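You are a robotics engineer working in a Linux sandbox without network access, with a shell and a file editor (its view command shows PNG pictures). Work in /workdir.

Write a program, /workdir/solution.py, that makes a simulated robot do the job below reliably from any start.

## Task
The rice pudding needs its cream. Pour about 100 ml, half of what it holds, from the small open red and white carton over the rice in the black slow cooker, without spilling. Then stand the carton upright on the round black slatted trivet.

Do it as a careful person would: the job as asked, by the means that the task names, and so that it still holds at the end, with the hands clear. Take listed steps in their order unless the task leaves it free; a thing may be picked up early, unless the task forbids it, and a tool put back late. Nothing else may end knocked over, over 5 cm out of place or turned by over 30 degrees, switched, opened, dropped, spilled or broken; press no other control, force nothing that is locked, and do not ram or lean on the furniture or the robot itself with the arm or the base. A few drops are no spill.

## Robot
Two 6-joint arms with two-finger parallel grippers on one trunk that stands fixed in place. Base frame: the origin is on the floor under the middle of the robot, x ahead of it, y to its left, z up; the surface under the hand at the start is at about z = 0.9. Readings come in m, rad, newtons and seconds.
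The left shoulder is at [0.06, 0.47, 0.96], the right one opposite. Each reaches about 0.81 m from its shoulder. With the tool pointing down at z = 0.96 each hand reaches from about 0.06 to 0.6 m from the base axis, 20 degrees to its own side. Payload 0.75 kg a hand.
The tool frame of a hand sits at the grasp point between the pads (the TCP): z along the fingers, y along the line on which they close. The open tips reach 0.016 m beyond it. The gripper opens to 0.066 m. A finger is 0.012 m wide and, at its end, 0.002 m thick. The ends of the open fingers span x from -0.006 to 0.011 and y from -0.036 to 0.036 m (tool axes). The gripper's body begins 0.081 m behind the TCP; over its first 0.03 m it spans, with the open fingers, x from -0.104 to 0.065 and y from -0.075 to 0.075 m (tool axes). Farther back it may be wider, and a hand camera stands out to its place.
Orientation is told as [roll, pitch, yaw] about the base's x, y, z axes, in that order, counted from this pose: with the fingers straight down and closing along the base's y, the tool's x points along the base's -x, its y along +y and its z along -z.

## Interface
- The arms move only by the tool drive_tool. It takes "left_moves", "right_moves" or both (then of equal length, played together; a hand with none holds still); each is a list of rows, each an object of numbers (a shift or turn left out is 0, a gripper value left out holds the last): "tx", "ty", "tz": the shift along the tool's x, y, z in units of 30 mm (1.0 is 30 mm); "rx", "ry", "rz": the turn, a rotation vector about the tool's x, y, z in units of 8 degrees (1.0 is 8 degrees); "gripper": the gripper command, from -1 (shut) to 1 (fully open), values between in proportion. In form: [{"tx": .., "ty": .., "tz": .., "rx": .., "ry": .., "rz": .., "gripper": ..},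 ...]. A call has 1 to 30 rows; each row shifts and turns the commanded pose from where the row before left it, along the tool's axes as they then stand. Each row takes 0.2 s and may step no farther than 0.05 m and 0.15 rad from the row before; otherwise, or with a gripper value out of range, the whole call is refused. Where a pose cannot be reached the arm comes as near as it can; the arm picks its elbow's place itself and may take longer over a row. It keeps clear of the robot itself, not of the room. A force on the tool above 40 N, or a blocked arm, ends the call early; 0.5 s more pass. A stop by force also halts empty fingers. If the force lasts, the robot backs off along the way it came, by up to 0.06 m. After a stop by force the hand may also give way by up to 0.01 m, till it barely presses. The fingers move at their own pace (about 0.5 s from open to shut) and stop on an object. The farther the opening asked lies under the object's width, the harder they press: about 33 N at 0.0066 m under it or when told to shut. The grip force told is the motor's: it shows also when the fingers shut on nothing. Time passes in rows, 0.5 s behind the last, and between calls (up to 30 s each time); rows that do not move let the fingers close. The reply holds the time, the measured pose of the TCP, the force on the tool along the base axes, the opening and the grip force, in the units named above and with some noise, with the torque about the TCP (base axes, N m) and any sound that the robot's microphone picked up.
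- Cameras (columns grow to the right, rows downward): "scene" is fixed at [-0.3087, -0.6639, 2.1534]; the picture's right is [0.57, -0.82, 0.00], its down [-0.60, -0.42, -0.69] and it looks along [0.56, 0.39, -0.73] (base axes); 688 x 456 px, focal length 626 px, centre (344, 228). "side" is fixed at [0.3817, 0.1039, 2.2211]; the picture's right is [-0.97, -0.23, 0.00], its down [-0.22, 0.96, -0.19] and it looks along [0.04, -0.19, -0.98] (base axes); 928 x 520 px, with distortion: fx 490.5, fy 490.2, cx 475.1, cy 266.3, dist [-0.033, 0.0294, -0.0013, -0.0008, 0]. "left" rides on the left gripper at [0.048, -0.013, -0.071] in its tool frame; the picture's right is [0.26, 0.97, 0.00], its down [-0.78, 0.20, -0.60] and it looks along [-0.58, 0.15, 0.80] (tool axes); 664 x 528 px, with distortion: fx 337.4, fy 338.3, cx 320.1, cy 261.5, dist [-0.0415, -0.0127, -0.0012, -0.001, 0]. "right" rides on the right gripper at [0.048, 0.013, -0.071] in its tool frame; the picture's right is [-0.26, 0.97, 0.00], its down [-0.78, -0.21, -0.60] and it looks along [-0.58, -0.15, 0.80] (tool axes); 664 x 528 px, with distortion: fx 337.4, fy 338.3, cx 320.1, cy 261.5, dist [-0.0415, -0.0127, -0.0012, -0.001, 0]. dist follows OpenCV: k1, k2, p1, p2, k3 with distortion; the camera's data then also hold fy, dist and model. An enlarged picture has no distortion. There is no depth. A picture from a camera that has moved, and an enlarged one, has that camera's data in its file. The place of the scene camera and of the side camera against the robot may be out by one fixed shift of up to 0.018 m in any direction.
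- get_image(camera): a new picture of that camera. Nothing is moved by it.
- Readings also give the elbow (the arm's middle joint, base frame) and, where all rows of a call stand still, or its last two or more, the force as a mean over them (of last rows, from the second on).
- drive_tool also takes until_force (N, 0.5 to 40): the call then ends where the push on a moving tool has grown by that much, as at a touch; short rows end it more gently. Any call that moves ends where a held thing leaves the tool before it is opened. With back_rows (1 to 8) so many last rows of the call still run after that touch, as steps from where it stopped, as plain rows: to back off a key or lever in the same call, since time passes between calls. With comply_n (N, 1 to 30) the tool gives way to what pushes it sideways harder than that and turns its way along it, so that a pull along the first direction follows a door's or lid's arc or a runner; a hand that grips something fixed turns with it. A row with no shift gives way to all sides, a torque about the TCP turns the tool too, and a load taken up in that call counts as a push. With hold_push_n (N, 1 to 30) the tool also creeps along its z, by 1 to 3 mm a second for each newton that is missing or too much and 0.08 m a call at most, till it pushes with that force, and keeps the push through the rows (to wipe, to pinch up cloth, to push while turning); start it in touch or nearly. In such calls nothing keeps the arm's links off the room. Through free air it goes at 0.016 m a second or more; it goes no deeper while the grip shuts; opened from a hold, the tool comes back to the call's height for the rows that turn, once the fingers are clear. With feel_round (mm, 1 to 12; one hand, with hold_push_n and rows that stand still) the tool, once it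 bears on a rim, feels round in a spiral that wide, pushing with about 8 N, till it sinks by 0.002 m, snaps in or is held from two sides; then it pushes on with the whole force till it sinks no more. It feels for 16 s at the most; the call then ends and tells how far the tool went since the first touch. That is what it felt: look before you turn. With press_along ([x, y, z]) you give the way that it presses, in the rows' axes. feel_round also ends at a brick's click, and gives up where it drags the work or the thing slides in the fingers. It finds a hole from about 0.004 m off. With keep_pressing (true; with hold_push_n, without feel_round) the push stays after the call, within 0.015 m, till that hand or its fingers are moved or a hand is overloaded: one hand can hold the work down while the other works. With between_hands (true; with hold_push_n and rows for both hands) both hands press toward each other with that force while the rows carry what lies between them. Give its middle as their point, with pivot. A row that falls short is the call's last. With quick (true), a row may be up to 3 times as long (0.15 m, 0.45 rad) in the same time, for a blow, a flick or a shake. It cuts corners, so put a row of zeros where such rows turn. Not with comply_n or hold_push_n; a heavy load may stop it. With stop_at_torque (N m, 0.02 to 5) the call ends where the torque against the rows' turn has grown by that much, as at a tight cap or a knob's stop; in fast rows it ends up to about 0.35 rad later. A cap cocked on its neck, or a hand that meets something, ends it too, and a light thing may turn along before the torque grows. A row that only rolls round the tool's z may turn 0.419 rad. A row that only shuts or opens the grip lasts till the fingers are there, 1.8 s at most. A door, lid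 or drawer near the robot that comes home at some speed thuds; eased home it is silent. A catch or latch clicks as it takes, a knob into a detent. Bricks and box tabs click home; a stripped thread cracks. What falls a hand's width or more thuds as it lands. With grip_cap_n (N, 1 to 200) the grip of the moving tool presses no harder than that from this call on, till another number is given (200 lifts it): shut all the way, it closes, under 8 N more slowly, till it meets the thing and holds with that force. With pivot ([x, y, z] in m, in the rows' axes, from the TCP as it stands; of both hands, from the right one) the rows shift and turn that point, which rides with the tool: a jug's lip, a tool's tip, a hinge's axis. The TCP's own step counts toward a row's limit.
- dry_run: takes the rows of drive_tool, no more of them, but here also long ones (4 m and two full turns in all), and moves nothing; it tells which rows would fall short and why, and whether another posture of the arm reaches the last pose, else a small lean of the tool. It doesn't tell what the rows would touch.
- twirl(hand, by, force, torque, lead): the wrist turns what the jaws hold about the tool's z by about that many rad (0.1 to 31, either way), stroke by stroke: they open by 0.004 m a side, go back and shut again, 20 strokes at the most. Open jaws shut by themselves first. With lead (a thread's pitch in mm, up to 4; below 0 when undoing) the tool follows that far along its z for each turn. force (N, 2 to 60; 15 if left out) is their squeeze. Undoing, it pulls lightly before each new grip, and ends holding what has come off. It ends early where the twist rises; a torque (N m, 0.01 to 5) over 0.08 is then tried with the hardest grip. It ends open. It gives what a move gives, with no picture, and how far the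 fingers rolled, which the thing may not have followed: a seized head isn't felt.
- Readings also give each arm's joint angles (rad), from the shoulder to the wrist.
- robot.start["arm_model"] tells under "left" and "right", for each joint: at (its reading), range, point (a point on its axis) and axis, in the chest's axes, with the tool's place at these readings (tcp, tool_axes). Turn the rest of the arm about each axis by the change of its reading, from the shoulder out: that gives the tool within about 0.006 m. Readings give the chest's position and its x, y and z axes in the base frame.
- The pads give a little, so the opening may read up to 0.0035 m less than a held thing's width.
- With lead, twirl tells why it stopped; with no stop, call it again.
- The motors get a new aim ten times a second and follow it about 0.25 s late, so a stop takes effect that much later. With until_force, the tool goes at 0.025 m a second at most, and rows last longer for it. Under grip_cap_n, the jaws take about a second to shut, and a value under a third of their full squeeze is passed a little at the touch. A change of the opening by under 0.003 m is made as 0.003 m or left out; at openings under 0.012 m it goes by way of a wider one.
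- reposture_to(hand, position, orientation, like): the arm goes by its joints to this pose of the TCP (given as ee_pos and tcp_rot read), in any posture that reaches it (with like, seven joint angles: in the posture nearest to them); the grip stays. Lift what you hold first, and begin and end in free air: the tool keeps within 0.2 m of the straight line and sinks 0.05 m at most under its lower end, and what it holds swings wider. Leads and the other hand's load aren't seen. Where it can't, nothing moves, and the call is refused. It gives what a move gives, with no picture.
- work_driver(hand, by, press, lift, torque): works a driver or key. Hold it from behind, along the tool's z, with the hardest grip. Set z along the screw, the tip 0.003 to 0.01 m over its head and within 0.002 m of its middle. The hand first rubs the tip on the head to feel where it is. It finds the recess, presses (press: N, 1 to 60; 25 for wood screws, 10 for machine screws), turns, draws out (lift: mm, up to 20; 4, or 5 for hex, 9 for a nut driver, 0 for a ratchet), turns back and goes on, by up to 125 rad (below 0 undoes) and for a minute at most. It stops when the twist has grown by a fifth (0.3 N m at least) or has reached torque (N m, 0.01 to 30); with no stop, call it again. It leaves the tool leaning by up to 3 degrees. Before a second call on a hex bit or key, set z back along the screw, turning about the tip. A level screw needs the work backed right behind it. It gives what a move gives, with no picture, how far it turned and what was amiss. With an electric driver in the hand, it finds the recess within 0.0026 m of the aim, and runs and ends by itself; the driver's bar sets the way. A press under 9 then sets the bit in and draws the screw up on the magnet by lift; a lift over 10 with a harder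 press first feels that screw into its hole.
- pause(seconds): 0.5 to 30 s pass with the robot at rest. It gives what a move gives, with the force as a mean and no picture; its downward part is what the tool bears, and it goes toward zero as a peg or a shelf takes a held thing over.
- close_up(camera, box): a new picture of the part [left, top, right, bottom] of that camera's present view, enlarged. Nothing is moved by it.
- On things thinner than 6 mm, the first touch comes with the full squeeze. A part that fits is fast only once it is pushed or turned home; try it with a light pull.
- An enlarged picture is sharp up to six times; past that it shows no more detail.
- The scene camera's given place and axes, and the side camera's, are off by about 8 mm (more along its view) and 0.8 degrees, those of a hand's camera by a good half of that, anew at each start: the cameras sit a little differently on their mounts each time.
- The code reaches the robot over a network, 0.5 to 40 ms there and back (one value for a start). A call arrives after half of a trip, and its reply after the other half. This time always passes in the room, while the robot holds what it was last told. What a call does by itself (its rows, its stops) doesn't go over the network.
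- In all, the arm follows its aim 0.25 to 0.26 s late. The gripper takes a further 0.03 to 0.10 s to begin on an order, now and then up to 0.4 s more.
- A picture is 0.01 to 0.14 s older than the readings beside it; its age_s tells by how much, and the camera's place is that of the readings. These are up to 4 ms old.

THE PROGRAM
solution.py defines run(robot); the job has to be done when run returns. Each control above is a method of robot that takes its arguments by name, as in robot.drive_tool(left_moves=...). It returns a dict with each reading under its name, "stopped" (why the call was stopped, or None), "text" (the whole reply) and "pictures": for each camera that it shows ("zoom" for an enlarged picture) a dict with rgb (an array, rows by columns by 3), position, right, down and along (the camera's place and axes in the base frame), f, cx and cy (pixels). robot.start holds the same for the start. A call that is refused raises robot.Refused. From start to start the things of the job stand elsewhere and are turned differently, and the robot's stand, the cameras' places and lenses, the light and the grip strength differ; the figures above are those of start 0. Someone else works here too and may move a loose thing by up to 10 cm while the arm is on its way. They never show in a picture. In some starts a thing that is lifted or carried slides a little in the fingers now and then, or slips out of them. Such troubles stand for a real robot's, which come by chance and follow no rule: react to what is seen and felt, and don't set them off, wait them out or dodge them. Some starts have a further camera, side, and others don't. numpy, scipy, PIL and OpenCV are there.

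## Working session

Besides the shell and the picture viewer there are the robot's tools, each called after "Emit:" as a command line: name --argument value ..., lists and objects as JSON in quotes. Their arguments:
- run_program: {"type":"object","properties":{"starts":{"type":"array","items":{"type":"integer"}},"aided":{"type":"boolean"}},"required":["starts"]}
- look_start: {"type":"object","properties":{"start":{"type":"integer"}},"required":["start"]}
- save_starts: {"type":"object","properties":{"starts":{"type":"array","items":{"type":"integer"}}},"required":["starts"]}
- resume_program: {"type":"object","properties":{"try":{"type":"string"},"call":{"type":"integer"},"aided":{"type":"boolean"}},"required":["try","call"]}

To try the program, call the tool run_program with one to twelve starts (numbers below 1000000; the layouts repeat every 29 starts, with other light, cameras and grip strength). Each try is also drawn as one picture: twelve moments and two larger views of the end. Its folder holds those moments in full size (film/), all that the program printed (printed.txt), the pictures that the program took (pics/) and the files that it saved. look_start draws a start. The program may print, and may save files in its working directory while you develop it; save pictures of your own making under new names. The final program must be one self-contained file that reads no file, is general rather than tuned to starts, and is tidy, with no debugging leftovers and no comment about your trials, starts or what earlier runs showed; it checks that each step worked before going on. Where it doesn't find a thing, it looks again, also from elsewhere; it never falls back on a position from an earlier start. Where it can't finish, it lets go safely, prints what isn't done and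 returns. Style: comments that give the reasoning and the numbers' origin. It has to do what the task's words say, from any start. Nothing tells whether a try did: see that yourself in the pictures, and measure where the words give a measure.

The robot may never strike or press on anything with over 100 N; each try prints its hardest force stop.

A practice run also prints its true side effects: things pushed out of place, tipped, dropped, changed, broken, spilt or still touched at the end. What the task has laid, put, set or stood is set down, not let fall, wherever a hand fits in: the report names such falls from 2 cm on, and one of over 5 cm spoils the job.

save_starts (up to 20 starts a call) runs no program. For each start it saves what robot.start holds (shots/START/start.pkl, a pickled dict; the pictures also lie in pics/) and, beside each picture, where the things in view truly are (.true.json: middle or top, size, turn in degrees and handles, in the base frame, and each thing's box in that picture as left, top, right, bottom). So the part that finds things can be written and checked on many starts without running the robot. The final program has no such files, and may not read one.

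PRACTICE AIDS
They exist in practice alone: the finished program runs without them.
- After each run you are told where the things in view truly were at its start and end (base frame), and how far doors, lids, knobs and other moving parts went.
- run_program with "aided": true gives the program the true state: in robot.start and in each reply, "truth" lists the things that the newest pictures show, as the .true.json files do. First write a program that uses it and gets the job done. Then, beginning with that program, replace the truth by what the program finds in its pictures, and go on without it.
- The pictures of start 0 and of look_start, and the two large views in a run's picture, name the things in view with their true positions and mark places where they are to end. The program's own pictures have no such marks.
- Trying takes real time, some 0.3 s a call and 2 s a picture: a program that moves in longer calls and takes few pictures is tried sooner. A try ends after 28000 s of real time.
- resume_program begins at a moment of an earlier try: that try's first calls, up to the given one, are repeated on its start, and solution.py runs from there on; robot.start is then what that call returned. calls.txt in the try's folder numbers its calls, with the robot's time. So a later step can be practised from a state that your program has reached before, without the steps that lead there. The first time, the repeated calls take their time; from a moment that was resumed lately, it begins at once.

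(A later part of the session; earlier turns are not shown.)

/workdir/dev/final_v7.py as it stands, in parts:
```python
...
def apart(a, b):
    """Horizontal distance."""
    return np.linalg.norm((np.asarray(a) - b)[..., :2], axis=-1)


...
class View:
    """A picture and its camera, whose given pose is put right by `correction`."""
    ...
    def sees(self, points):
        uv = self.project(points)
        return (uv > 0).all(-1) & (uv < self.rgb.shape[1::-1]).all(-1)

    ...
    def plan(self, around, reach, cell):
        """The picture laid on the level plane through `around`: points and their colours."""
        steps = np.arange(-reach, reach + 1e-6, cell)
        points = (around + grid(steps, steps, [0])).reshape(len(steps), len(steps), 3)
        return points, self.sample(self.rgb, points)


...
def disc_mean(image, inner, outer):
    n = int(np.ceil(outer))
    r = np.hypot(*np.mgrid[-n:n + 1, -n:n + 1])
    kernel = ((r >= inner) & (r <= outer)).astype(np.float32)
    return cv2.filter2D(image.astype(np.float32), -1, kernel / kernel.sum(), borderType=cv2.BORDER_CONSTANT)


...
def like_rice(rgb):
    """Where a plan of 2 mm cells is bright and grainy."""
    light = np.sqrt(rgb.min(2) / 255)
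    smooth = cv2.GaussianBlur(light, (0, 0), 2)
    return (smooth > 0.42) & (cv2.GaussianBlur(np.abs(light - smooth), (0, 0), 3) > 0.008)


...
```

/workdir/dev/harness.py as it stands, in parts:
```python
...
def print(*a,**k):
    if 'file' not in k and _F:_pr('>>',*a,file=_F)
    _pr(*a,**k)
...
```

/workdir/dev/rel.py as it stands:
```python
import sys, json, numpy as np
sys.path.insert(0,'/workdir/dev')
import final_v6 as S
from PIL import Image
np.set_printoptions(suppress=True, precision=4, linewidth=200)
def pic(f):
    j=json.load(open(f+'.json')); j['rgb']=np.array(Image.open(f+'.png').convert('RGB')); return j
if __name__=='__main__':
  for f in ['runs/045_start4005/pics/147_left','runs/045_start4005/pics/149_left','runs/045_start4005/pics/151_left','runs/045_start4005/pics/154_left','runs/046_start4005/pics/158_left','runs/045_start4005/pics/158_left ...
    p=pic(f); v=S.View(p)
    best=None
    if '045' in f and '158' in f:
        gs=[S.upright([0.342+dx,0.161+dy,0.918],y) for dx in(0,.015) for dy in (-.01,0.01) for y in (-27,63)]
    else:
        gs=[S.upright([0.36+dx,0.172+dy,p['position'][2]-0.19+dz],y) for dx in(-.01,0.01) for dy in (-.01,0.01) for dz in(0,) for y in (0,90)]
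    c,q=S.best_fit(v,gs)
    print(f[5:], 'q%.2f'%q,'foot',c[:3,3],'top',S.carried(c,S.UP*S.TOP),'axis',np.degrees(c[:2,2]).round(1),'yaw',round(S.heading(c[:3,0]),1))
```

Emit:
run_program --starts '[5001,5002,5003,5004,5005,5006,5007,5008,5009,5010,5011,5012]'

```text
start 5001: the program ran to its end; ended at 205 s after 156 calls; force stops 0; side effects: none; picture: runs/050_start5001/film.png
truly, at the start (base frame, m): heavy cream carton middle [0.39, -0.05, 0.966], turned -90.0 degrees; stoneware crock middle [0.75, -0.35, 1.008], turned -90.0 degrees; trivet middle [0.354, 0.103, 0.909], turned 1.0 degrees; lid middle [0.33, -0.25, 0.905], turned -90.0 degrees; stoneware jug middle [0.62, -0.556, 0.993], turned 94.0 degrees; measuring cup middle [0.62, 0.54, 0.926], turned -15.0 degrees; slow cooker dial middle [0.603, -0.35, 0.943], turned to 0.0 degrees (shut 0.0, open 180.0); cinnamon sugar jar middle [0.594, -0.23, 0.981], turned -90.0 degrees; spoon middle [0.61, 0.42, 0.909], turned 10.0 degrees; top drawer middle [0.495, 0.475, 0.778], slid to 0.0 (shut 0.0, open 0.465)
truly, at the end (base frame, m): heavy cream carton middle [0.368, 0.101, 0.984], turned -91.0 degrees; stoneware crock middle [0.75, -0.35, 1.008], turned -90.0 degrees; trivet middle [0.354, 0.103, 0.909], turned 1.0 degrees; cinnamon sugar jar middle [0.594, -0.23, 0.981], turned -90.0 degrees; wooden spoon middle [0.703, -0.29, 1.042], turned -5.0 degrees; lid middle [0.33, -0.25, 0.905], turned -90.0 degrees; salt shaker middle [0.566, -0.094, 0.935], turned -90.0 degrees; slow cooker dial middle [0.603, -0.35, 0.943], turned to 0.0 degrees (shut 0.0, open 180.0); mesh strainer middle [0.57, 0.059, 1.018], turned -38.0 degrees; mixing bowl middle [0.611, 0.026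, 0.974], turned -90.0 degrees; cork stopper middle [0.747, -0.061, 0.974], turned -60.0 degrees; slow cooker middle [0.749, -0.35, 0.983], turned -90.0 degrees
truly, parts that move: slow cooker dial turns from 0 (shut) to 180 (open) degrees: 0 at the start, 0 to 0 on the way, 0 at the end; top drawer slides from 0 (shut) to 465 (open) mm: 0 at the start, 0 to 0 on the way, 0 at the end; clear jar wire bail turns from 0 (shut) to 104 (open) degrees: 104 at the start, 104 to 104 on the way, 104 at the end
While standing the carton on the trivet: the carton has slid in the left hand.
Done.

start 5002: the program ran to its end; ended at 182 s after 136 calls; force stops 0; side effects: none; picture: runs/050_start5002/film.png
truly, at the start (base frame, m): heavy cream carton middle [0.39, -0.05, 0.966], turned -90.0 degrees; stoneware crock middle [0.75, -0.35, 1.008], turned -90.0 degrees; trivet middle [0.353, 0.283, 0.909], turned 115.0 degrees; lid middle [0.33, -0.25, 0.905], turned -90.0 degrees; stoneware jug middle [0.62, -0.556, 0.993], turned 94.0 degrees; measuring cup middle [0.62, 0.54, 0.926], turned -15.0 degrees; slow cooker dial middle [0.603, -0.35, 0.943], turned to 0.0 degrees (shut 0.0, open 180.0); cinnamon sugar jar middle [0.594, -0.23, 0.981], turned -90.0 degrees; spoon middle [0.61, 0.42, 0.909], turned 10.0 degrees; top drawer middle [0.495, 0.475, 0.778], slid to 0.0 (shut 0.0, open 0.465)
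truly, at the end (base frame, m): heavy cream carton middle [0.364, 0.275, 0.984], turned -90.0 degrees; stoneware crock middle [0.75, -0.35, 1.008], turned -90.0 degrees; trivet middle [0.353, 0.283, 0.909], turned 115.0 degrees; mesh strainer middle [0.57, 0.059, 1.018], turned -38.0 degrees; cinnamon sugar jar middle [0.594, -0.23, 0.981], turned -90.0 degrees; salt shaker middle [0.566, -0.094, 0.935], turned -90.0 degrees; lid middle [0.33, -0.25, 0.905], turned -90.0 degrees; mixing bowl middle [0.611, 0.026, 0.974], turned -90.0 degrees; wooden spoon middle [0.703, -0.29, 1.042], turned -5.0 degrees; slow cooker dial middle [0.603, -0.35, 0.943], turned to 0.0 degrees (shut 0.0, open 180.0); cork stopper middle [0.747, -0.061, 0.974], turned -60.0 degrees
truly, parts that move: slow cooker dial turns from 0 (shut) to 180 (open) degrees: 0 at the start, 0 to 0 on the way, 0 at the end; top drawer slides from 0 (shut) to 465 (open) mm: 0 at the start, 0 to 0 on the way, 0 at the end; clear jar wire bail turns from 0 (shut) to 104 (open) degrees: 104 at the start, 104 to 104 on the way, 104 at the end
Done.

start 5003: the program ran to its end; ended at 177 s after 134 calls; force stops 0; side effects: none; picture: runs/050_start5003/film.png
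truly, at the start (base frame, m): heavy cream carton middle [0.39, -0.05, 0.966], turned -90.0 degrees; stoneware crock middle [0.75, -0.35, 1.008], turned -90.0 degrees; trivet middle [0.348, 0.213, 0.909], turned 157.0 degrees; lid middle [0.33, -0.25, 0.905], turned -90.0 degrees; stoneware jug middle [0.62, -0.556, 0.993], turned 94.0 degrees; measuring cup middle [0.62, 0.54, 0.926], turned -15.0 degrees; slow cooker dial middle [0.603, -0.35, 0.943], turned to 0.0 degrees (shut 0.0, open 180.0); cinnamon sugar jar middle [0.594, -0.23, 0.981], turned -90.0 degrees; spoon middle [0.61, 0.42, 0.909], turned 10.0 degrees; top drawer middle [0.495, 0.475, 0.778], slid to 0.0 (shut 0.0, open 0.465)
truly, at the end (base frame, m): heavy cream carton middle [0.356, 0.208, 0.984], turned -91.0 degrees; stoneware crock middle [0.75, -0.35, 1.008], turned -90.0 degrees; trivet middle [0.348, 0.213, 0.909], turned 156.0 degrees; mesh strainer middle [0.57, 0.059, 1.018], turned -38.0 degrees; cinnamon sugar jar middle [0.594, -0.23, 0.981], turned -90.0 degrees; salt shaker middle [0.566, -0.094, 0.935], turned -90.0 degrees; lid middle [0.33, -0.25, 0.905], turned -90.0 degrees; mixing bowl middle [0.611, 0.026, 0.974], turned -90.0 degrees; wooden spoon middle [0.703, -0.29, 1.042], turned -5.0 degrees; slow cooker dial middle [0.603, -0.35, 0.943], turned to 0.0 degrees (shut 0.0, open 180.0); cork stopper middle [0.747, -0.061, 0.974], turned -60.0 degrees
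truly, parts that move: slow cooker dial turns from 0 (shut) to 180 (open) degrees: 0 at the start, 0 to 0 on the way, 0 at the end; top drawer slides from 0 (shut) to 465 (open) mm: 0 at the start, 0 to 0 on the way, 0 at the end; clear jar wire bail turns from 0 (shut) to 104 (open) degrees: 104 at the start, 104 to 104 on the way, 104 at the end
Done.

start 5004: the program ran to its end; ended at 183 s after 136 calls; force stops 0; side effects: none; picture: runs/050_start5004/film.png
truly, at the start (base frame, m): heavy cream carton middle [0.39, -0.05, 0.966], turned -90.0 degrees; stoneware crock middle [0.75, -0.35, 1.008], turned -90.0 degrees; trivet middle [0.338, 0.202, 0.909], turned 168.0 degrees; lid middle [0.33, -0.25, 0.905], turned -90.0 degrees; stoneware jug middle [0.62, -0.556, 0.993], turned 94.0 degrees; measuring cup middle [0.62, 0.54, 0.926], turned -15.0 degrees; slow cooker dial middle [0.603, -0.35, 0.943], turned to 0.0 degrees (shut 0.0, open 180.0); cinnamon sugar jar middle [0.594, -0.23, 0.981], turned -90.0 degrees; spoon middle [0.61, 0.42, 0.909], turned 10.0 degrees; top drawer middle [0.495, 0.475, 0.778], slid to 0.0 (shut 0.0, open 0.465)
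truly, at the end (base frame, m): heavy cream carton middle [0.35, 0.198, 0.984], turned -90.0 degrees; stoneware crock middle [0.75, -0.35, 1.008], turned -90.0 degrees; trivet middle [0.338, 0.202, 0.909], turned 168.0 degrees; mesh strainer middle [0.57, 0.059, 1.018], turned -38.0 degrees; cinnamon sugar jar middle [0.594, -0.23, 0.981], turned -90.0 degrees; salt shaker middle [0.566, -0.094, 0.935], turned -90.0 degrees; lid middle [0.33, -0.25, 0.905], turned -90.0 degrees; mixing bowl middle [0.611, 0.026, 0.974], turned -90.0 degrees; wooden spoon middle [0.703, -0.29, 1.042], turned -5.0 degrees; slow cooker dial middle [0.603, -0.35, 0.943], turned to 0.0 degrees (shut 0.0, open 180.0); cork stopper middle [0.747, -0.061, 0.974], turned -60.0 degrees
truly, parts that move: slow cooker dial turns from 0 (shut) to 180 (open) degrees: 0 at the start, 0 to 0 on the way, 0 at the end; top drawer slides from 0 (shut) to 465 (open) mm: 0 at the start, 0 to 0 on the way, 0 at the end; clear jar wire bail turns from 0 (shut) to 104 (open) degrees: 104 at the start, 104 to 104 on the way, 104 at the end
Done.

start 5005: the program ran to its end; ended at 178 s after 135 calls; force stops 0; side effects: none; picture: runs/050_start5005/film.png
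truly, at the start (base frame, m): heavy cream carton middle [0.39, -0.05, 0.966], turned -90.0 degrees; stoneware crock middle [0.75, -0.35, 1.008], turned -90.0 degrees; trivet middle [0.354, 0.132, 0.909], turned -22.0 degrees; lid middle [0.33, -0.25, 0.905], turned -90.0 degrees; stoneware jug middle [0.62, -0.556, 0.993], turned 94.0 degrees; measuring cup middle [0.62, 0.54, 0.926], turned -15.0 degrees; slow cooker dial middle [0.603, -0.35, 0.943], turned to 0.0 degrees (shut 0.0, open 180.0); cinnamon sugar jar middle [0.594, -0.23, 0.981], turned -90.0 degrees; spoon middle [0.61, 0.42, 0.909], turned 10.0 degrees; top drawer middle [0.495, 0.475, 0.778], slid to 0.0 (shut 0.0, open 0.465)
truly, at the end (base frame, m): heavy cream carton middle [0.361, 0.129, 0.984], turned -89.0 degrees; stoneware crock middle [0.75, -0.35, 1.008], turned -90.0 degrees; trivet middle [0.354, 0.132, 0.909], turned -22.0 degrees; cinnamon sugar jar middle [0.594, -0.23, 0.981], turned -90.0 degrees; lid middle [0.33, -0.25, 0.905], turned -90.0 degrees; salt shaker middle [0.566, -0.094, 0.935], turned -90.0 degrees; wooden spoon middle [0.703, -0.29, 1.042], turned -5.0 degrees; mesh strainer middle [0.57, 0.059, 1.018], turned -38.0 degrees; slow cooker dial middle [0.603, -0.35, 0.943], turned to 0.0 degrees (shut 0.0, open 180.0); mixing bowl middle [0.611, 0.026, 0.974], turned -90.0 degrees; cork stopper middle [0.747, -0.061, 0.974], turned -60.0 degrees
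truly, parts that move: slow cooker dial turns from 0 (shut) to 180 (open) degrees: 0 at the start, 0 to 0 on the way, 0 at the end; top drawer slides from 0 (shut) to 465 (open) mm: 0 at the start, 0 to 0 on the way, 0 at the end; clear jar wire bail turns from 0 (shut) to 104 (open) degrees: 104 at the start, 104 to 104 on the way, 104 at the end
Done.

start 5006: the program ran to its end; ended at 178 s after 135 calls; force stops 0; side effects: none; picture: runs/050_start5006/film.png
truly, at the start (base frame, m): heavy cream carton middle [0.39, -0.05, 0.966], turned -90.0 degrees; stoneware crock middle [0.75, -0.35, 1.008], turned -90.0 degrees; trivet middle [0.368, 0.176, 0.909], turned 15.0 degrees; lid middle [0.33, -0.25, 0.905], turned -90.0 degrees; stoneware jug middle [0.62, -0.556, 0.993], turned 94.0 degrees; measuring cup middle [0.62, 0.54, 0.926], turned -15.0 degrees; slow cooker dial middle [0.603, -0.35, 0.943], turned to 0.0 degrees (shut 0.0, open 180.0); spoon middle [0.61, 0.42, 0.909], turned 10.0 degrees; cinnamon sugar jar middle [0.594, -0.23, 0.981], turned -90.0 degrees; top drawer middle [0.495, 0.475, 0.778], slid to 0.0 (shut 0.0, open 0.465)
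truly, at the end (base frame, m): heavy cream carton middle [0.356, 0.172, 0.984], turned -90.0 degrees; stoneware crock middle [0.75, -0.35, 1.008], turned -90.0 degrees; trivet middle [0.368, 0.176, 0.909], turned 15.0 degrees; cinnamon sugar jar middle [0.594, -0.23, 0.981], turned -90.0 degrees; mesh strainer middle [0.57, 0.059, 1.018], turned -38.0 degrees; salt shaker middle [0.566, -0.094, 0.935], turned -90.0 degrees; lid middle [0.33, -0.25, 0.905], turned -90.0 degrees; mixing bowl middle [0.611, 0.026, 0.974], turned -90.0 degrees; wooden spoon middle [0.703, -0.29, 1.042], turned -5.0 degrees; slow cooker dial middle [0.603, -0.35, 0.943], turned to 0.0 degrees (shut 0.0, open 180.0); cork stopper middle [0.747, -0.061, 0.974], turned -60.0 degrees
truly, parts that move: slow cooker dial turns from 0 (shut) to 180 (open) degrees: 0 at the start, 0 to 0 on the way, 0 at the end; top drawer slides from 0 (shut) to 465 (open) mm: 0 at the start, 0 to 0 on the way, 0 at the end; clear jar wire bail turns from 0 (shut) to 104 (open) degrees: 104 at the start, 104 to 104 on the way, 104 at the end
Done.

start 5007: the program ran to its end; ended at 179 s after 132 calls; force stops 0; side effects: none; picture: runs/050_start5007/film.png
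truly, at the start (base frame, m): heavy cream carton middle [0.39, -0.1, 0.966], turned -90.0 degrees; stoneware crock middle [0.75, -0.4, 1.008], turned -90.0 degrees; trivet middle [0.349, 0.152, 0.909], turned 12.0 degrees; lid middle [0.33, -0.3, 0.905], turned -90.0 degrees; measuring cup middle [0.62, 0.49, 0.926], turned -15.0 degrees; slow cooker dial middle [0.603, -0.4, 0.943], turned to 0.0 degrees (shut 0.0, open 180.0); stoneware jug middle [0.62, -0.606, 0.993], turned 94.0 degrees; cinnamon sugar jar middle [0.594, -0.28, 0.981], turned -90.0 degrees; sponge middle [0.6, 0.66, 0.916]; top drawer middle [0.495, 0.425, 0.778], slid to 0.0 (shut 0.0, open 0.465); spoon middle [0.61, 0.37, 0.909], turned 10.0 degrees; wooden spoon middle [0.702, -0.34, 1.042], turned -5.0 degrees
truly, at the end (base frame, m): heavy cream carton middle [0.356, 0.148, 0.984], turned -91.0 degrees; stoneware crock middle [0.75, -0.4, 1.008], turned -90.0 degrees; trivet middle [0.349, 0.152, 0.909], turned 12.0 degrees; mesh strainer middle [0.57, 0.009, 1.018], turned -38.0 degrees; cinnamon sugar jar middle [0.594, -0.28, 0.981], turned -90.0 degrees; salt shaker middle [0.566, -0.144, 0.935], turned -90.0 degrees; lid middle [0.33, -0.3, 0.905], turned -90.0 degrees; mixing bowl middle [0.611, -0.024, 0.974], turned -90.0 degrees; wooden spoon middle [0.703, -0.34, 1.042], turned -5.0 degrees; slow cooker dial middle [0.603, -0.4, 0.943], turned to 0.0 degrees (shut 0.0, open 180.0); cork stopper middle [0.747, -0.111, 0.974], turned -60.0 degrees
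truly, parts that move: slow cooker dial turns from 0 (shut) to 180 (open) degrees: 0 at the start, 0 to 0 on the way, 0 at the end; top drawer slides from 0 (shut) to 465 (open) mm: 0 at the start, 0 to 0 on the way, 0 at the end; clear jar wire bail turns from 0 (shut) to 104 (open) degrees: 104 at the start, 104 to 104 on the way, 104 at the end
Done.

start 5008: the program ran to its end; ended at 718 s after 469 calls; force stops 0; side effects: none; picture: runs/050_start5008/film.png
truly, at the start (base frame, m): heavy cream carton middle [0.39, -0.15, 0.966], turned -90.0 degrees; stoneware crock middle [0.75, -0.45, 1.008], turned -90.0 degrees; trivet middle [0.343, 0.159, 0.909], turned 90.0 degrees; lid middle [0.33, -0.35, 0.905], turned -90.0 degrees; slow cooker dial middle [0.603, -0.45, 0.943], turned to 0.0 degrees (shut 0.0, open 180.0); cinnamon sugar jar middle [0.594, -0.33, 0.981], turned -90.0 degrees; measuring cup middle [0.62, 0.44, 0.926], turned -15.0 degrees; stoneware jug middle [0.62, -0.656, 0.993], turned 94.0 degrees; sponge middle [0.6, 0.61, 0.916]; wooden spoon middle [0.702, -0.39, 1.042], turned -5.0 degrees; top drawer middle [0.495, 0.375, 0.778], slid to 0.0 (shut 0.0, open 0.465); salt shaker middle [0.566, -0.194, 0.935], turned -90.0 degrees; spoon middle [0.61, 0.32, 0.909], turned 10.0 degrees
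truly, at the end (base frame, m): heavy cream carton middle [0.411, -0.153, 0.966], turned -95.0 degrees; stoneware crock middle [0.75, -0.45, 1.008], turned -90.0 degrees; trivet middle [0.343, 0.159, 0.909], turned 90.0 degrees; lid middle [0.33, -0.35, 0.905], turned -90.0 degrees; cinnamon sugar jar middle [0.594, -0.33, 0.981], turned -90.0 degrees; salt shaker middle [0.566, -0.194, 0.935], turned -90.0 degrees; slow cooker dial middle [0.603, -0.45, 0.943], turned to 0.0 degrees (shut 0.0, open 180.0); wooden spoon middle [0.705, -0.398, 1.04], turned -1.0 degrees; mesh strainer middle [0.57, -0.041, 1.018], turned -38.0 degrees; measuring cup middle [0.62, 0.44, 0.926], turned -15.0 degrees; mixing bowl middle [0.611, -0.074, 0.974], turned -90.0 degrees; sponge middle [0.6, 0.61, 0.916]; cork stopper middle [0.747, -0.161, 0.974], turned -60.0 degrees; slow cooker middle [0.749, -0.45, 0.983], turned -90.0 degrees; top drawer middle [0.495, 0.375, 0.778], slid to 0.0 (shut 0.0, open 0.465); stoneware jug middle [0.62, -0.656, 0.993], turned 94.0 degrees
truly, parts that move: slow cooker dial turns from 0 (shut) to 180 (open) degrees: 0 at the start, 0 to 0 on the way, 0 at the end; top drawer slides from 0 (shut) to 465 (open) mm: 0 at the start, 0 to 0 on the way, 0 at the end; clear jar wire bail turns from 0 (shut) to 104 (open) degrees: 104 at the start, 104 to 104 on the way, 104 at the end; teal jar wire bail turns from 0 (shut) to 104 (open) degrees: 0 at the start, 0 to 0 on the way, 0 at the end
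While pouring the cream: the rice is not under the spout.
While pouring the cream: the rice is not under the spout.
While pouring the cream: the rice is not under the spout.
While pouring the cream: the rice is not under the spout.
While pouring the cream: the rice is not under the spout.
While pouring the cream: the right hand cannot reach [ 0.78 -0.28  1.18].
While pouring the cream: the rice is not under the spout.
While pouring the cream: the rice is not under the spout.
While pouring the cream: the rice is not under the spout.
While pouring the cream: the rice is not under the spout.
While pouring the cream: the rice is not under the spout.
While pouring the cream: the rice is not under the spout.
Not done: pouring the cream and standing the carton on the trivet.

start 5009: the program ran to its end; ended at 180 s after 135 calls; force stops 0; side effects: none; picture: runs/050_start5009/film.png
truly, at the start (base frame, m): heavy cream carton middle [0.39, -0.05, 0.966], turned -90.0 degrees; stoneware crock middle [0.75, -0.35, 1.008], turned -90.0 degrees; trivet middle [0.35, 0.245, 0.909], turned 71.0 degrees; lid middle [0.33, -0.25, 0.905], turned -90.0 degrees; stoneware jug middle [0.62, -0.556, 0.993], turned 94.0 degrees; measuring cup middle [0.62, 0.54, 0.926], turned -15.0 degrees; slow cooker dial middle [0.603, -0.35, 0.943], turned to 0.0 degrees (shut 0.0, open 180.0); spoon middle [0.61, 0.42, 0.909], turned 10.0 degrees; top drawer middle [0.495, 0.475, 0.778], slid to 0.0 (shut 0.0, open 0.465); cinnamon sugar jar middle [0.594, -0.23, 0.981], turned -90.0 degrees
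truly, at the end (base frame, m): heavy cream carton middle [0.362, 0.239, 0.984], turned -91.0 degrees; stoneware crock middle [0.75, -0.35, 1.008], turned -90.0 degrees; trivet middle [0.35, 0.245, 0.909], turned 71.0 degrees; mesh strainer middle [0.57, 0.059, 1.018], turned -38.0 degrees; salt shaker middle [0.566, -0.094, 0.935], turned -90.0 degrees; cinnamon sugar jar middle [0.594, -0.23, 0.981], turned -90.0 degrees; lid middle [0.33, -0.25, 0.905], turned -90.0 degrees; mixing bowl middle [0.611, 0.026, 0.974], turned -90.0 degrees; wooden spoon middle [0.703, -0.29, 1.042], turned -5.0 degrees; slow cooker dial middle [0.603, -0.35, 0.943], turned to 0.0 degrees (shut 0.0, open 180.0); cork stopper middle [0.747, -0.061, 0.974], turned -60.0 degrees
truly, parts that move: slow cooker dial turns from 0 (shut) to 180 (open) degrees: 0 at the start, 0 to 0 on the way, 0 at the end; top drawer slides from 0 (shut) to 465 (open) mm: 0 at the start, 0 to 0 on the way, 0 at the end; clear jar wire bail turns from 0 (shut) to 104 (open) degrees: 104 at the start, 104 to 104 on the way, 104 at the end
Done.

start 5010: the program ran to its end; ended at 176 s after 134 calls; force stops 0; side effects: none; picture: runs/050_start5010/film.png
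truly, at the start (base frame, m): heavy cream carton middle [0.39, -0.05, 0.966], turned -90.0 degrees; stoneware crock middle [0.75, -0.35, 1.008], turned -90.0 degrees; trivet middle [0.346, 0.228, 0.909], turned 152.0 degrees; lid middle [0.33, -0.25, 0.905], turned -90.0 degrees; stoneware jug middle [0.62, -0.556, 0.993], turned 94.0 degrees; measuring cup middle [0.62, 0.54, 0.926], turned -15.0 degrees; slow cooker dial middle [0.603, -0.35, 0.943], turned to 0.0 degrees (shut 0.0, open 180.0); cinnamon sugar jar middle [0.594, -0.23, 0.981], turned -90.0 degrees; spoon middle [0.61, 0.42, 0.909], turned 10.0 degrees; top drawer middle [0.495, 0.475, 0.778], slid to 0.0 (shut 0.0, open 0.465); wooden spoon middle [0.702, -0.29, 1.042], turned -5.0 degrees
truly, at the end (base frame, m): heavy cream carton middle [0.357, 0.224, 0.984], turned -91.0 degrees; stoneware crock middle [0.75, -0.35, 1.008], turned -90.0 degrees; trivet middle [0.346, 0.228, 0.909], turned 152.0 degrees; mesh strainer middle [0.57, 0.059, 1.018], turned -38.0 degrees; cinnamon sugar jar middle [0.594, -0.23, 0.981], turned -90.0 degrees; salt shaker middle [0.566, -0.094, 0.935], turned -90.0 degrees; lid middle [0.33, -0.25, 0.905], turned -90.0 degrees; mixing bowl middle [0.611, 0.026, 0.974], turned -90.0 degrees; wooden spoon middle [0.703, -0.29, 1.042], turned -5.0 degrees; slow cooker dial middle [0.603, -0.35, 0.943], turned to 0.0 degrees (shut 0.0, open 180.0); cork stopper middle [0.747, -0.061, 0.974], turned -60.0 degrees
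truly, parts that move: slow cooker dial turns from 0 (shut) to 180 (open) degrees: 0 at the start, 0 to 0 on the way, 0 at the end; top drawer slides from 0 (shut) to 465 (open) mm: 0 at the start, 0 to 0 on the way, 0 at the end; clear jar wire bail turns from 0 (shut) to 104 (open) degrees: 104 at the start, 104 to 104 on the way, 104 at the end
Done.

start 5011: the program ran to its end; ended at 283 s after 202 calls; force stops 0; side effects: none; picture: runs/050_start5011/film.png
truly, at the start (base frame, m): heavy cream carton middle [0.39, -0.05, 0.966], turned -90.0 degrees; stoneware crock middle [0.75, -0.35, 1.008], turned -90.0 degrees; trivet middle [0.338, 0.13, 0.909], turned 179.0 degrees; lid middle [0.33, -0.25, 0.905], turned -90.0 degrees; stoneware jug middle [0.62, -0.556, 0.993], turned 94.0 degrees; measuring cup middle [0.62, 0.54, 0.926], turned -15.0 degrees; slow cooker dial middle [0.603, -0.35, 0.943], turned to 0.0 degrees (shut 0.0, open 180.0); cinnamon sugar jar middle [0.594, -0.23, 0.981], turned -90.0 degrees; spoon middle [0.61, 0.42, 0.909], turned 10.0 degrees; top drawer middle [0.495, 0.475, 0.778], slid to 0.0 (shut 0.0, open 0.465); wooden spoon middle [0.702, -0.29, 1.042], turned -5.0 degrees
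truly, at the end (base frame, m): heavy cream carton middle [0.351, 0.124, 0.984], turned -90.0 degrees; stoneware crock middle [0.75, -0.35, 1.008], turned -90.0 degrees; trivet middle [0.338, 0.13, 0.909], turned 179.0 degrees; cinnamon sugar jar middle [0.594, -0.23, 0.981], turned -90.0 degrees; lid middle [0.33, -0.25, 0.905], turned -90.0 degrees; wooden spoon middle [0.703, -0.29, 1.042], turned -5.0 degrees; salt shaker middle [0.566, -0.094, 0.935], turned -90.0 degrees; slow cooker dial middle [0.603, -0.35, 0.943], turned to 0.0 degrees (shut 0.0, open 180.0); mesh strainer middle [0.57, 0.059, 1.018], turned -38.0 degrees; mixing bowl middle [0.611, 0.026, 0.974], turned -90.0 degrees; cork stopper middle [0.747, -0.061, 0.974], turned -60.0 degrees
truly, parts that move: slow cooker dial turns from 0 (shut) to 180 (open) degrees: 0 at the start, 0 to 0 on the way, 0 at the end; top drawer slides from 0 (shut) to 465 (open) mm: 0 at the start, 0 to 0 on the way, 0 at the end; clear jar wire bail turns from 0 (shut) to 104 (open) degrees: 104 at the start, 104 to 104 on the way, 104 at the end
While pouring the cream: the carton has slid in the right hand.
While pouring the cream: the carton has slid in the right hand.
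Done.

start 5012: the program ran to its end; ended at 182 s after 136 calls; force stops 0; side effects: none; picture: runs/050_start5012/film.png
truly, at the start (base frame, m): heavy cream carton middle [0.39, -0.05, 0.966], turned -90.0 degrees; stoneware crock middle [0.75, -0.35, 1.008], turned -90.0 degrees; trivet middle [0.358, 0.212, 0.909], turned 161.0 degrees; lid middle [0.33, -0.25, 0.905], turned -90.0 degrees; stoneware jug middle [0.62, -0.556, 0.993], turned 94.0 degrees; measuring cup middle [0.62, 0.54, 0.926], turned -15.0 degrees; slow cooker dial middle [0.603, -0.35, 0.943], turned to 0.0 degrees (shut 0.0, open 180.0); spoon middle [0.61, 0.42, 0.909], turned 10.0 degrees; top drawer middle [0.495, 0.475, 0.778], slid to 0.0 (shut 0.0, open 0.465); cinnamon sugar jar middle [0.594, -0.23, 0.981], turned -90.0 degrees
truly, at the end (base frame, m): heavy cream carton middle [0.355, 0.211, 0.984], turned -89.0 degrees; stoneware crock middle [0.75, -0.35, 1.008], turned -90.0 degrees; trivet middle [0.358, 0.212, 0.909], turned 161.0 degrees; mesh strainer middle [0.57, 0.059, 1.018], turned -38.0 degrees; salt shaker middle [0.566, -0.094, 0.935], turned -90.0 degrees; cinnamon sugar jar middle [0.594, -0.23, 0.981], turned -90.0 degrees; lid middle [0.33, -0.25, 0.905], turned -90.0 degrees; mixing bowl middle [0.611, 0.026, 0.974], turned -90.0 degrees; wooden spoon middle [0.703, -0.29, 1.042], turned -5.0 degrees; slow cooker dial middle [0.603, -0.35, 0.943], turned to 0.0 degrees (shut 0.0, open 180.0); cork stopper middle [0.747, -0.061, 0.974], turned -60.0 degrees
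truly, parts that move: slow cooker dial turns from 0 (shut) to 180 (open) degrees: 0 at the start, 0 to 0 on the way, 0 at the end; top drawer slides from 0 (shut) to 465 (open) mm: 0 at the start, 0 to 0 on the way, 0 at the end; clear jar wire bail turns from 0 (shut) to 104 (open) degrees: 104 at the start, 104 to 104 on the way, 104 at the end; gingerbread paper tag turns from 0 (shut) to 110 (open) degrees: -0 at the start, -0 to -0 on the way, -0 at the end
Done.
```

View /workdir/runs/050_start5008/film.png

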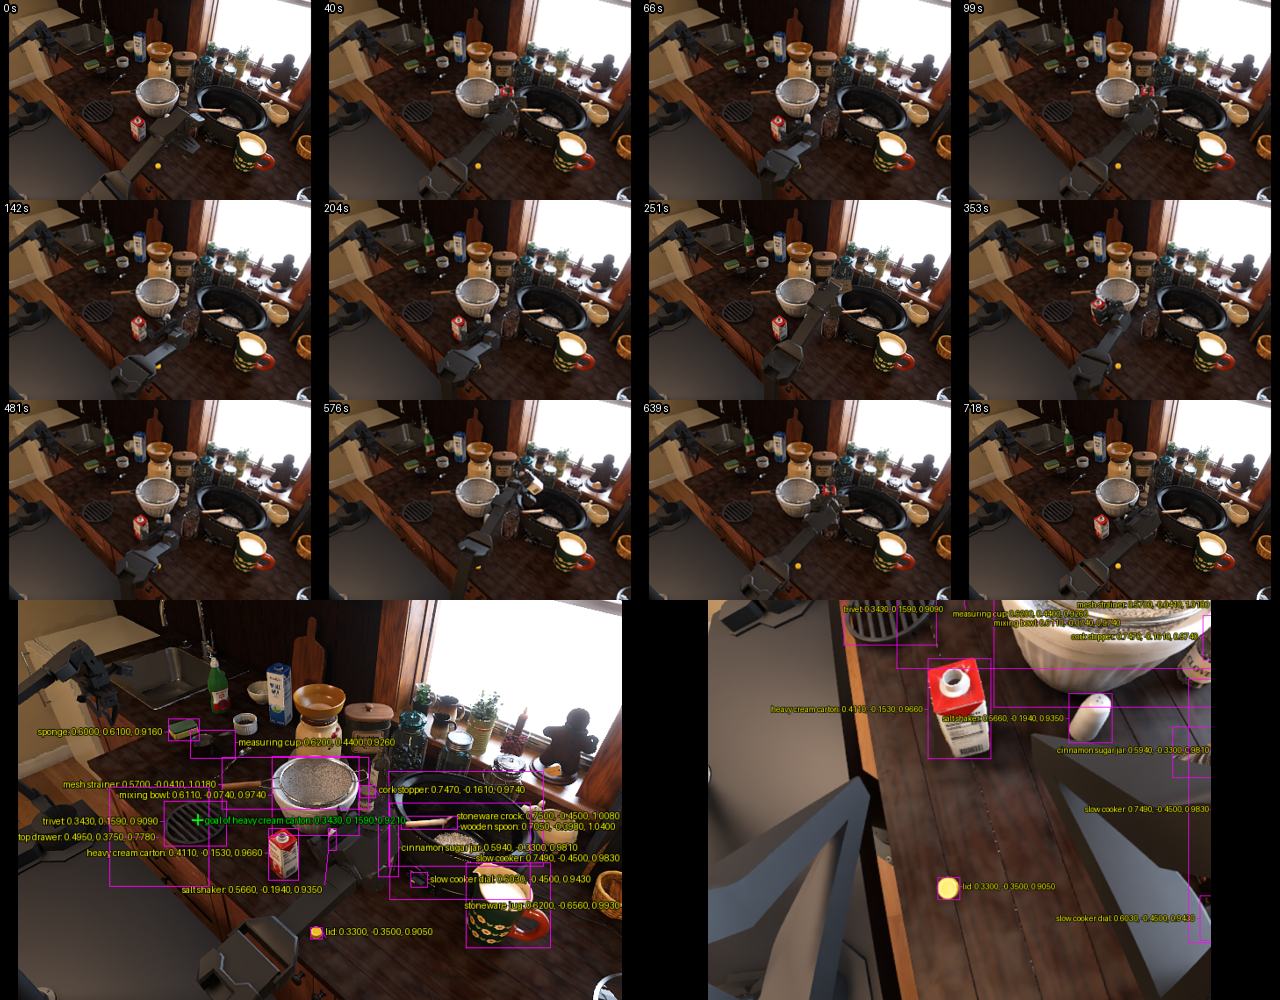

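```bash
cd /workdir; sed -n 325,352p solution.py; head -45 runs/050_start5008/calls.txt | tr '\n' ';'; ls runs/050_start5008/pics/*.png | head -50 | xargs -n1 basename | tr '\n' ' '; python3 - <<'E'
from PIL import Image, ImageDraw
import glob
fs=[f for f in sorted(glob.glob('/workdir/runs/050_start5008/pics/*.png')) if '_right' in f][1:17]
W,H=398,317
im=Image.new('RGB',(W*4,H*4))
for i,f in enumerate(fs):
    p=Image.open(f).resize((W,H)); ImageDraw.Draw(p).text((4,4),f.split('/')[-1],fill=(255,255,0)); im.paste(p,((i%4)*W,(i//4)*H))
im.save('/workdir/dev/m_5008.png')
E
```

```text
    steps = np.arange(-reach, reach + 1e-6, 0.008)
    foot, score = sift(lambda feet: carton_colours(view, feet), around + grid(steps, steps, [0]))
    return foot if score > 0.5 else None


def like_rice(rgb):
    """Where a plan of 2 mm cells is bright and grainy."""
    light = np.sqrt(rgb.min(2) / 255)
    smooth = cv2.GaussianBlur(light, (0, 0), 2)
    return (smooth > 0.42) & (cv2.GaussianBlur(np.abs(light - smooth), (0, 0), 3) > 0.008)


def find_rice(view, around, reach):
    """The middle of the rice, or None: a bright, grainy disc in a ring of black."""
    cell = 0.002
    points, rgb = view.plan(np.r_[around[:2], RICE_LEVEL], reach + 0.13, cell)
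    black = view.sees(points) & (rgb.max(2) < 70) & (rgb[..., 0] - rgb[..., 2] < 12)
    place, score = best_of(points, disc_mean(like_rice(rgb), 0, RICE_RADIUS / cell)
                           * disc_mean(black, 0.075 / cell, 0.125 / cell))
    return place if score > 0.3 else None  # the rice gives 0.4 to 0.75


def rice_share(view, middle):
    """How much of the rice's disc round this middle shows rice."""
    points, rgb = view.plan(middle, RICE_RADIUS, 0.002)
    return like_rice(rgb)[apart(points, middle) < RICE_RADIUS].mean()


1 7.5 s drive_tool;2 8.2 s drive_tool;3 8.2 s get_image;4 10.8 s drive_tool;5 10.8 s get_image;6 12.1 s get_image;7 15.2 s drive_tool;8 15.2 s get_image;9 20.0 s drive_tool;10 20.0 s get_image;11 23.3 s drive_tool;12 23.4 s get_image;13 26.2 s drive_tool;14 26.2 s get_image;15 30.2 s drive_tool;16 32.1 s drive_tool;17 32.1 s get_image;18 34.4 s drive_tool;19 34.4 s get_image;20 35.7 s drive_tool;21 35.7 s get_image;22 40.0 s drive_tool;23 40.0 s get_image;24 44.2 s drive_tool;25 44.2 s get_image;26 48.5 s drive_tool;27 48.5 s get_image;28 55.2 s drive_tool;29 57.5 s drive_tool;30 57.5 s get_image;31 59.0 s drive_tool;32 59.0 s get_image;33 60.3 s drive_tool;34 60.3 s get_image;35 62.0 s drive_tool;36 62.0 s get_image;37 63.7 s drive_tool;38 63.7 s get_image;39 66.2 s drive_tool;40 68.3 s drive_tool;41 71.6 s drive_tool;42 71.6 s get_image;43 73.4 s drive_tool;44 73.4 s get_image;45 73.4 s get_image;000_left.png 000_right.png 000_scene.png 000_side.png 004_right.png 006_right.png 007_scene.png 009_right.png 012_right.png 014_right.png 017_right.png 021_right.png 023_right.png 025_right.png 028_right.png 030_right.png 033_right.png 037_right.png 039_right.png 042_right.png 044_right.png 046_right.png 052_right.png 054_right.png 055_scene.png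 057_right.png 060_right.png 062_right.png 065_right.png 069_right.png 071_right.png 073_right.png 076_right.png 078_right.png 081_right.png 085_right.png 087_right.png 089_right.png 092_right.png 094_right.png 099_right.png 101_right.png 102_scene.png 104_right.png 106_right.png 109_right.png 111_right.png 115_right.png 117_right.png 119_right.png 
```

View /workdir/dev/m_5008.png

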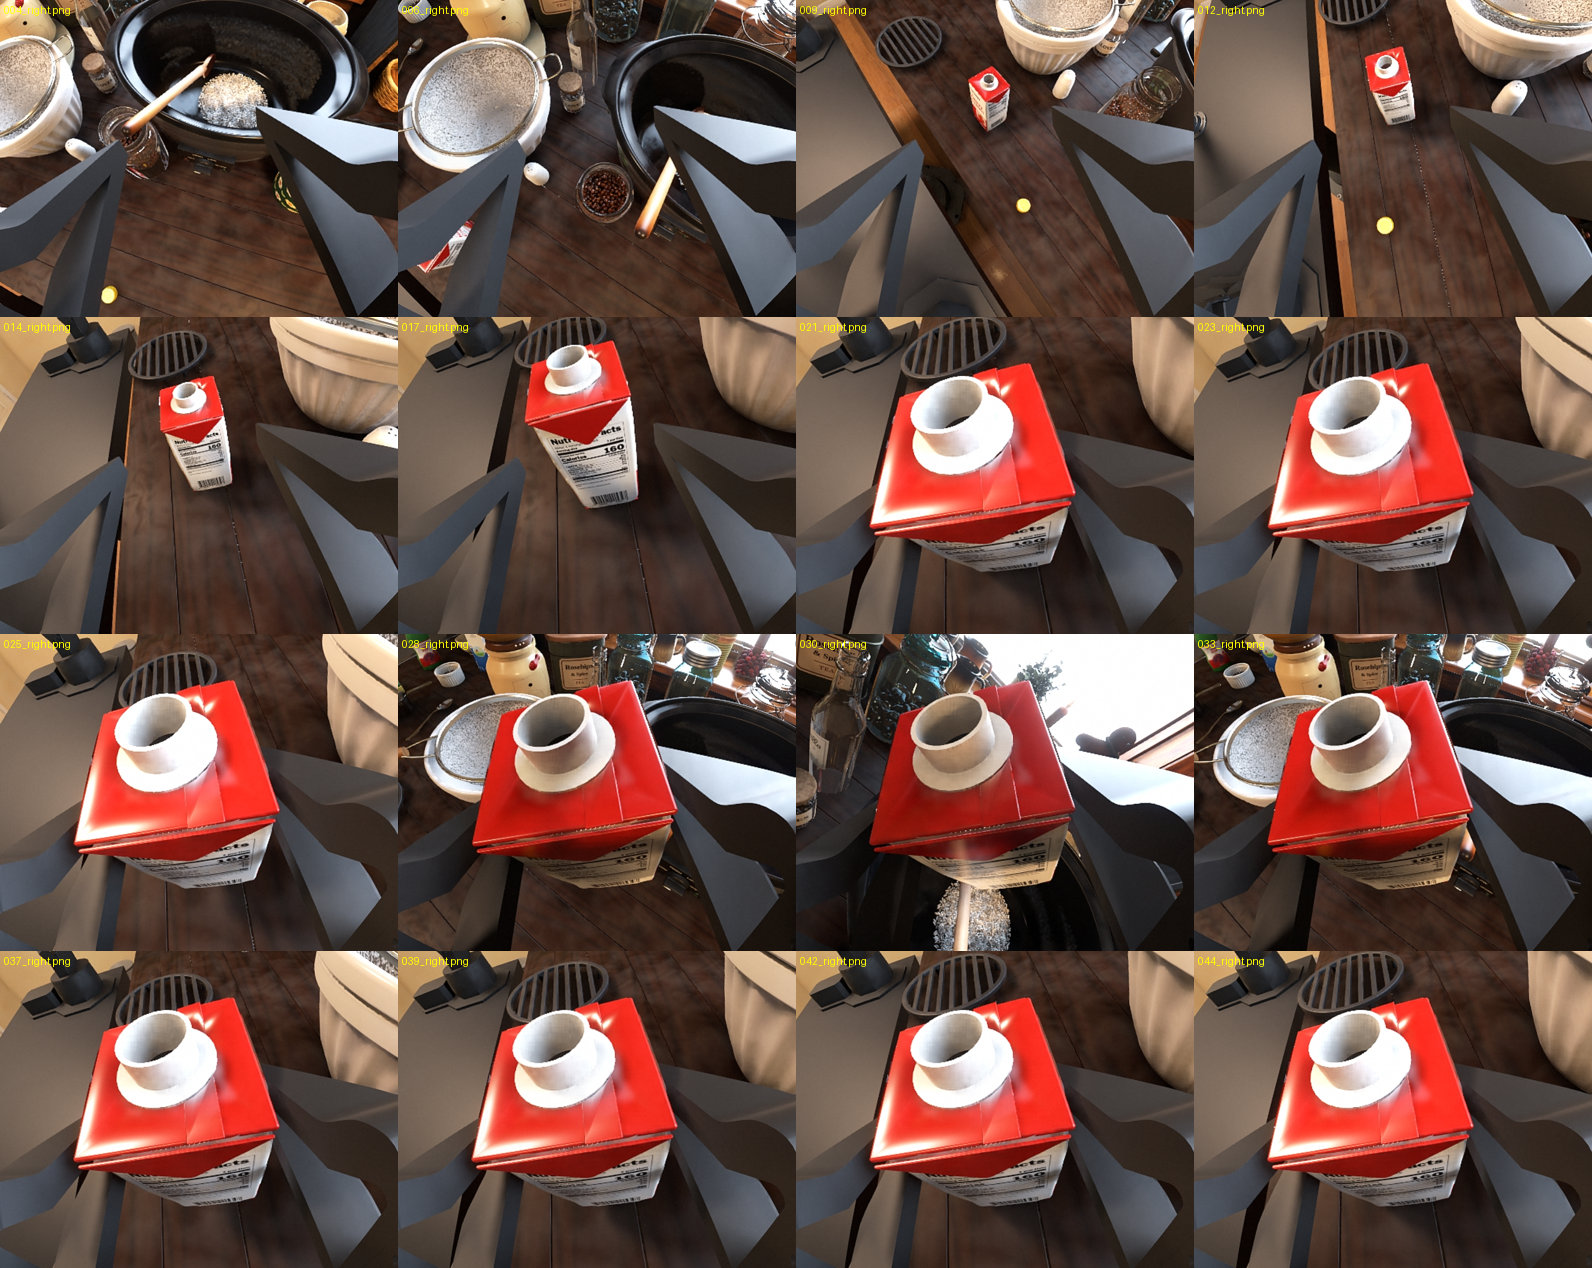

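```bash
cd /workdir && cat > dev/r5008.py <<'E'
import sys, json, glob, numpy as np, cv2
sys.path.insert(0,'/workdir/dev')
import final_v7 as S
from rel import pic
np.set_printoptions(suppress=True, precision=3, linewidth=200)
d='/workdir/runs/050_start5008/pics/'
rows=[]
for n,around,reach in (('004',[0.72,-0.4],0.3),('006',[0.72,-0.25],0.25),('052',[0.72,-0.4],0.3),('054',[0.72,-0.25],0.25)):
    v=S.View(pic(d+n+'_right')); cell=0.002
    points,rgb=v.plan(np.r_[around,S.RICE_LEVEL],reach+0.13,cell)
    black=v.sees(points)&(rgb.max(2)<70)&(rgb[...,0]-rgb[...,2]<12)
    a=S.disc_mean(S.like_rice(rgb),0,S.RICE_RADIUS/cell); b=S.disc_mean(black,0.075/cell,0.125/cell)
    sc=a*b
    for k in range(3):
        i=np.unravel_index(sc.argmax(),sc.shape); print(n,points[i],'%.2f = %.2f x %.2f'%(sc[i],a[i],b[i])); 
        rgb=np.ascontiguousarray(rgb); sc=np.where(S.apart(points,points[i])<0.1,0,sc)
    m=np.dstack([S.like_rice(rgb)*255,black*160,(a*b)*600]).clip(0,255)
    rows.append(cv2.resize(np.vstack([rgb[...,::-1].clip(0,255),m]).astype(np.uint8),(400,800)))
cv2.imwrite('/workdir/dev/m_r5008.png',np.hstack(rows))
E
cd dev && python3 r5008.py; sed -n 109,193p final_v7.py; cat rice9.py | head -60
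```

```text
004 [ 0.772 -0.192  0.945] 0.42 = 0.84 x 0.50
004 [ 0.762 -0.474  0.945] 0.34 = 0.99 x 0.35
004 [ 0.866 -0.156  0.945] 0.32 = 0.73 x 0.45
006 [ 0.786 -0.216  0.945] 0.47 = 0.80 x 0.59
006 [ 0.882 -0.244  0.945] 0.29 = 0.44 x 0.67
006 [ 0.766 -0.314  0.945] 0.28 = 0.50 x 0.55
052 [ 0.77  -0.194  0.945] 0.41 = 0.85 x 0.48
052 [ 0.776 -0.43   0.945] 0.36 = 0.84 x 0.42
052 [ 0.862 -0.154  0.945] 0.32 = 0.78 x 0.40
054 [ 0.788 -0.218  0.945] 0.44 = 0.81 x 0.54
054 [ 0.886 -0.244  0.945] 0.31 = 0.49 x 0.62
054 [ 0.768 -0.316  0.945] 0.27 = 0.52 x 0.52
# ------------------------------------------------------------------------------------ vision

class View:
    """A picture and its camera, whose given pose is put right by `correction`."""

    def __init__(self, picture, correction=np.eye(4)):
        self.rgb = picture["rgb"].astype(np.float32)
        self.eye = carried(correction, np.array(picture["position"]))
        self.axes = correction[:3, :3] @ np.c_[picture["right"], picture["down"], picture["along"]]
        self.focal = np.array([picture["f"], picture.get("fy", picture["f"])])
        self.centre = np.array([picture["cx"], picture["cy"]])
        self.dist = picture.get("dist", np.zeros(5))
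        self.blur = self.slopes = None  # kept from one call of steps to the next

    def project(self, points):
        d = (points - self.eye) @ self.axes
        z = np.maximum(d[..., 2], 1e-3)
        x, y = d[..., 0] / z, d[..., 1] / z
        k1, k2, p1, p2, _ = self.dist
        r2 = np.minimum(x * x + y * y, 2.0)  # the lens formula folds back far outside the picture
        k = 1 + k1 * r2 + k2 * r2 * r2
        return self.centre + self.focal * np.stack([x * k + 2 * p1 * x * y + p2 * (r2 + 2 * x * x),
                                                    y * k + 2 * p2 * x * y + p1 * (r2 + 2 * y * y)], -1)

    def sees(self, points):
        uv = self.project(points)
        return (uv > 0).all(-1) & (uv < self.rgb.shape[1::-1]).all(-1)

    def pixels_per_m(self, point):
        return self.focal[0] / max((point - self.eye) @ self.axes[:, 2], 0.02)

    def sample(self, image, points):
        """Values of `image` at an array of points (n, m, 3); 0 outside the picture."""
        uv = np.clip(self.project(points), -1e4, 1e4).astype(np.float32)
        return cv2.remap(image, uv, None, cv2.INTER_LINEAR)

    def steps(self, points, tangents, blur):
        """The step of each colour across edges, toward the right of their tangents.

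        The square root of the brightness lets edges in shadow count, too. blur is in pixels.
        """
        blur = round(max(blur, 1.0), 1)
        if blur != self.blur:
            soft = cv2.GaussianBlur(np.sqrt(self.rgb / 255), (0, 0), blur)
            self.blur, self.slopes = blur, [cv2.Sobel(soft, -1, *d) * (blur * 2.5 / 8) for d in ((1, 0), (0, 1))]
        along = unit(self.project(points + 1e-4 * tangents) - self.project(points) + 1e-12)
        du, dv = (self.sample(slope, points) for slope in self.slopes)
        return dv * along[..., :1] - du * along[..., 1:]

    def plan(self, around, reach, cell):
        """The picture laid on the level plane through `around`: points and their colours."""
        steps = np.arange(-reach, reach + 1e-6, cell)
        points = (around + grid(steps, steps, [0])).reshape(len(steps), len(steps), 3)
        return points, self.sample(self.rgb, points)


def climb(score, x, spread, rounds=8, tries=300):
    """Maximise a score of many guesses at once, by drawing anew round the best eighth."""
    rng = np.random.default_rng(0)
    root = np.diag(spread)
    for _ in range(rounds):
        guesses = x + rng.standard_normal((tries, len(x))) @ root.T
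        best = guesses[np.argsort(score(guesses))[-tries // 8:]]
        scatter = (best - x).T @ (best - x) / len(best)
        x, root = best.mean(0), np.linalg.cholesky(0.8 * scatter + 0.2 * root @ root.T)
    return x, score(x[None])[0]


def support(steps, half):
    """Mean support of edge points, 0 to 1. It saturates, so no one strong edge can pull a fit."""
    steps = np.maximum(steps, 0)
    return (steps / (steps + half)).mean(-1)


def disc_mean(image, inner, outer):
    n = int(np.ceil(outer))
    r = np.hypot(*np.mgrid[-n:n + 1, -n:n + 1])
    kernel = ((r >= inner) & (r <= outer)).astype(np.float32)
    return cv2.filter2D(image.astype(np.float32), -1, kernel / kernel.sum(), borderType=cv2.BORDER_CONSTANT)


def best_of(points, scores):
    i = np.unravel_index(scores.argmax(), scores.shape)
    return points[i], scores[i]

import sys, glob, json, numpy as np, cv2
from ons import load, S
d = '/workdir/runs/040_start2109'
pics = sorted(f for f in glob.glob(d + '/pics/*_right.png') if not f.split('/')[-1].startswith('000'))[:4]
ref = sorted(f for f in glob.glob('/workdir/runs/040_start2110/pics/*_right.png') if not f.split('/')[-1].startswith('000'))[:1]
top, bot = [], []
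for f in pics[:3] + ref:
    v = load(f); cell = .002
    points, rgb = v.plan(np.array([0.75, -0.37, S.RICE_LEVEL]), 0.2, cell)
    black = v.sees(points) & (rgb.max(2) < 70) & (rgb[..., 0] - rgb[..., 2] < 12)
    a, b = S.disc_mean(S.like_rice(rgb), 0, S.RICE_RADIUS / cell), S.disc_mean(black, 0.075 / cell, 0.125 / cell)
    i = np.unravel_index((a * b).argmax(), a.shape)
    r = S.apart(points, points[i]); light = np.sqrt(rgb.min(2) / 255); sm = cv2.GaussianBlur(light, (0, 0), 2)
    print(f[-25:], points[i].round(3), 'rice', a[i].round(2), 'black', b[i].round(2), 'rice rgb', np.median(rgb[r < .05], 0), 'ring', np.median(rgb[(r > .075) & (r < .125)], 0), 'grain', np.median(np.abs(light - sm)[r < .05]).round(4))
    top.append(cv2.resize(v.rgb[..., ::-1].astype(np.uint8), (360, 286), interpolation=cv2.INTER_AREA))
    m = np.dstack([black * 160, S.like_rice(rgb) * 255, 0 * black]).astype(np.uint8)
    bot.append(cv2.resize(np.hstack([rgb[::-1, ::-1, ::-1].astype(np.uint8), m[::-1, ::-1]]), (360, 180)))
cv2.imwrite('m_rice9.png', np.vstack([np.hstack(top), np.hstack(bot)]))
```

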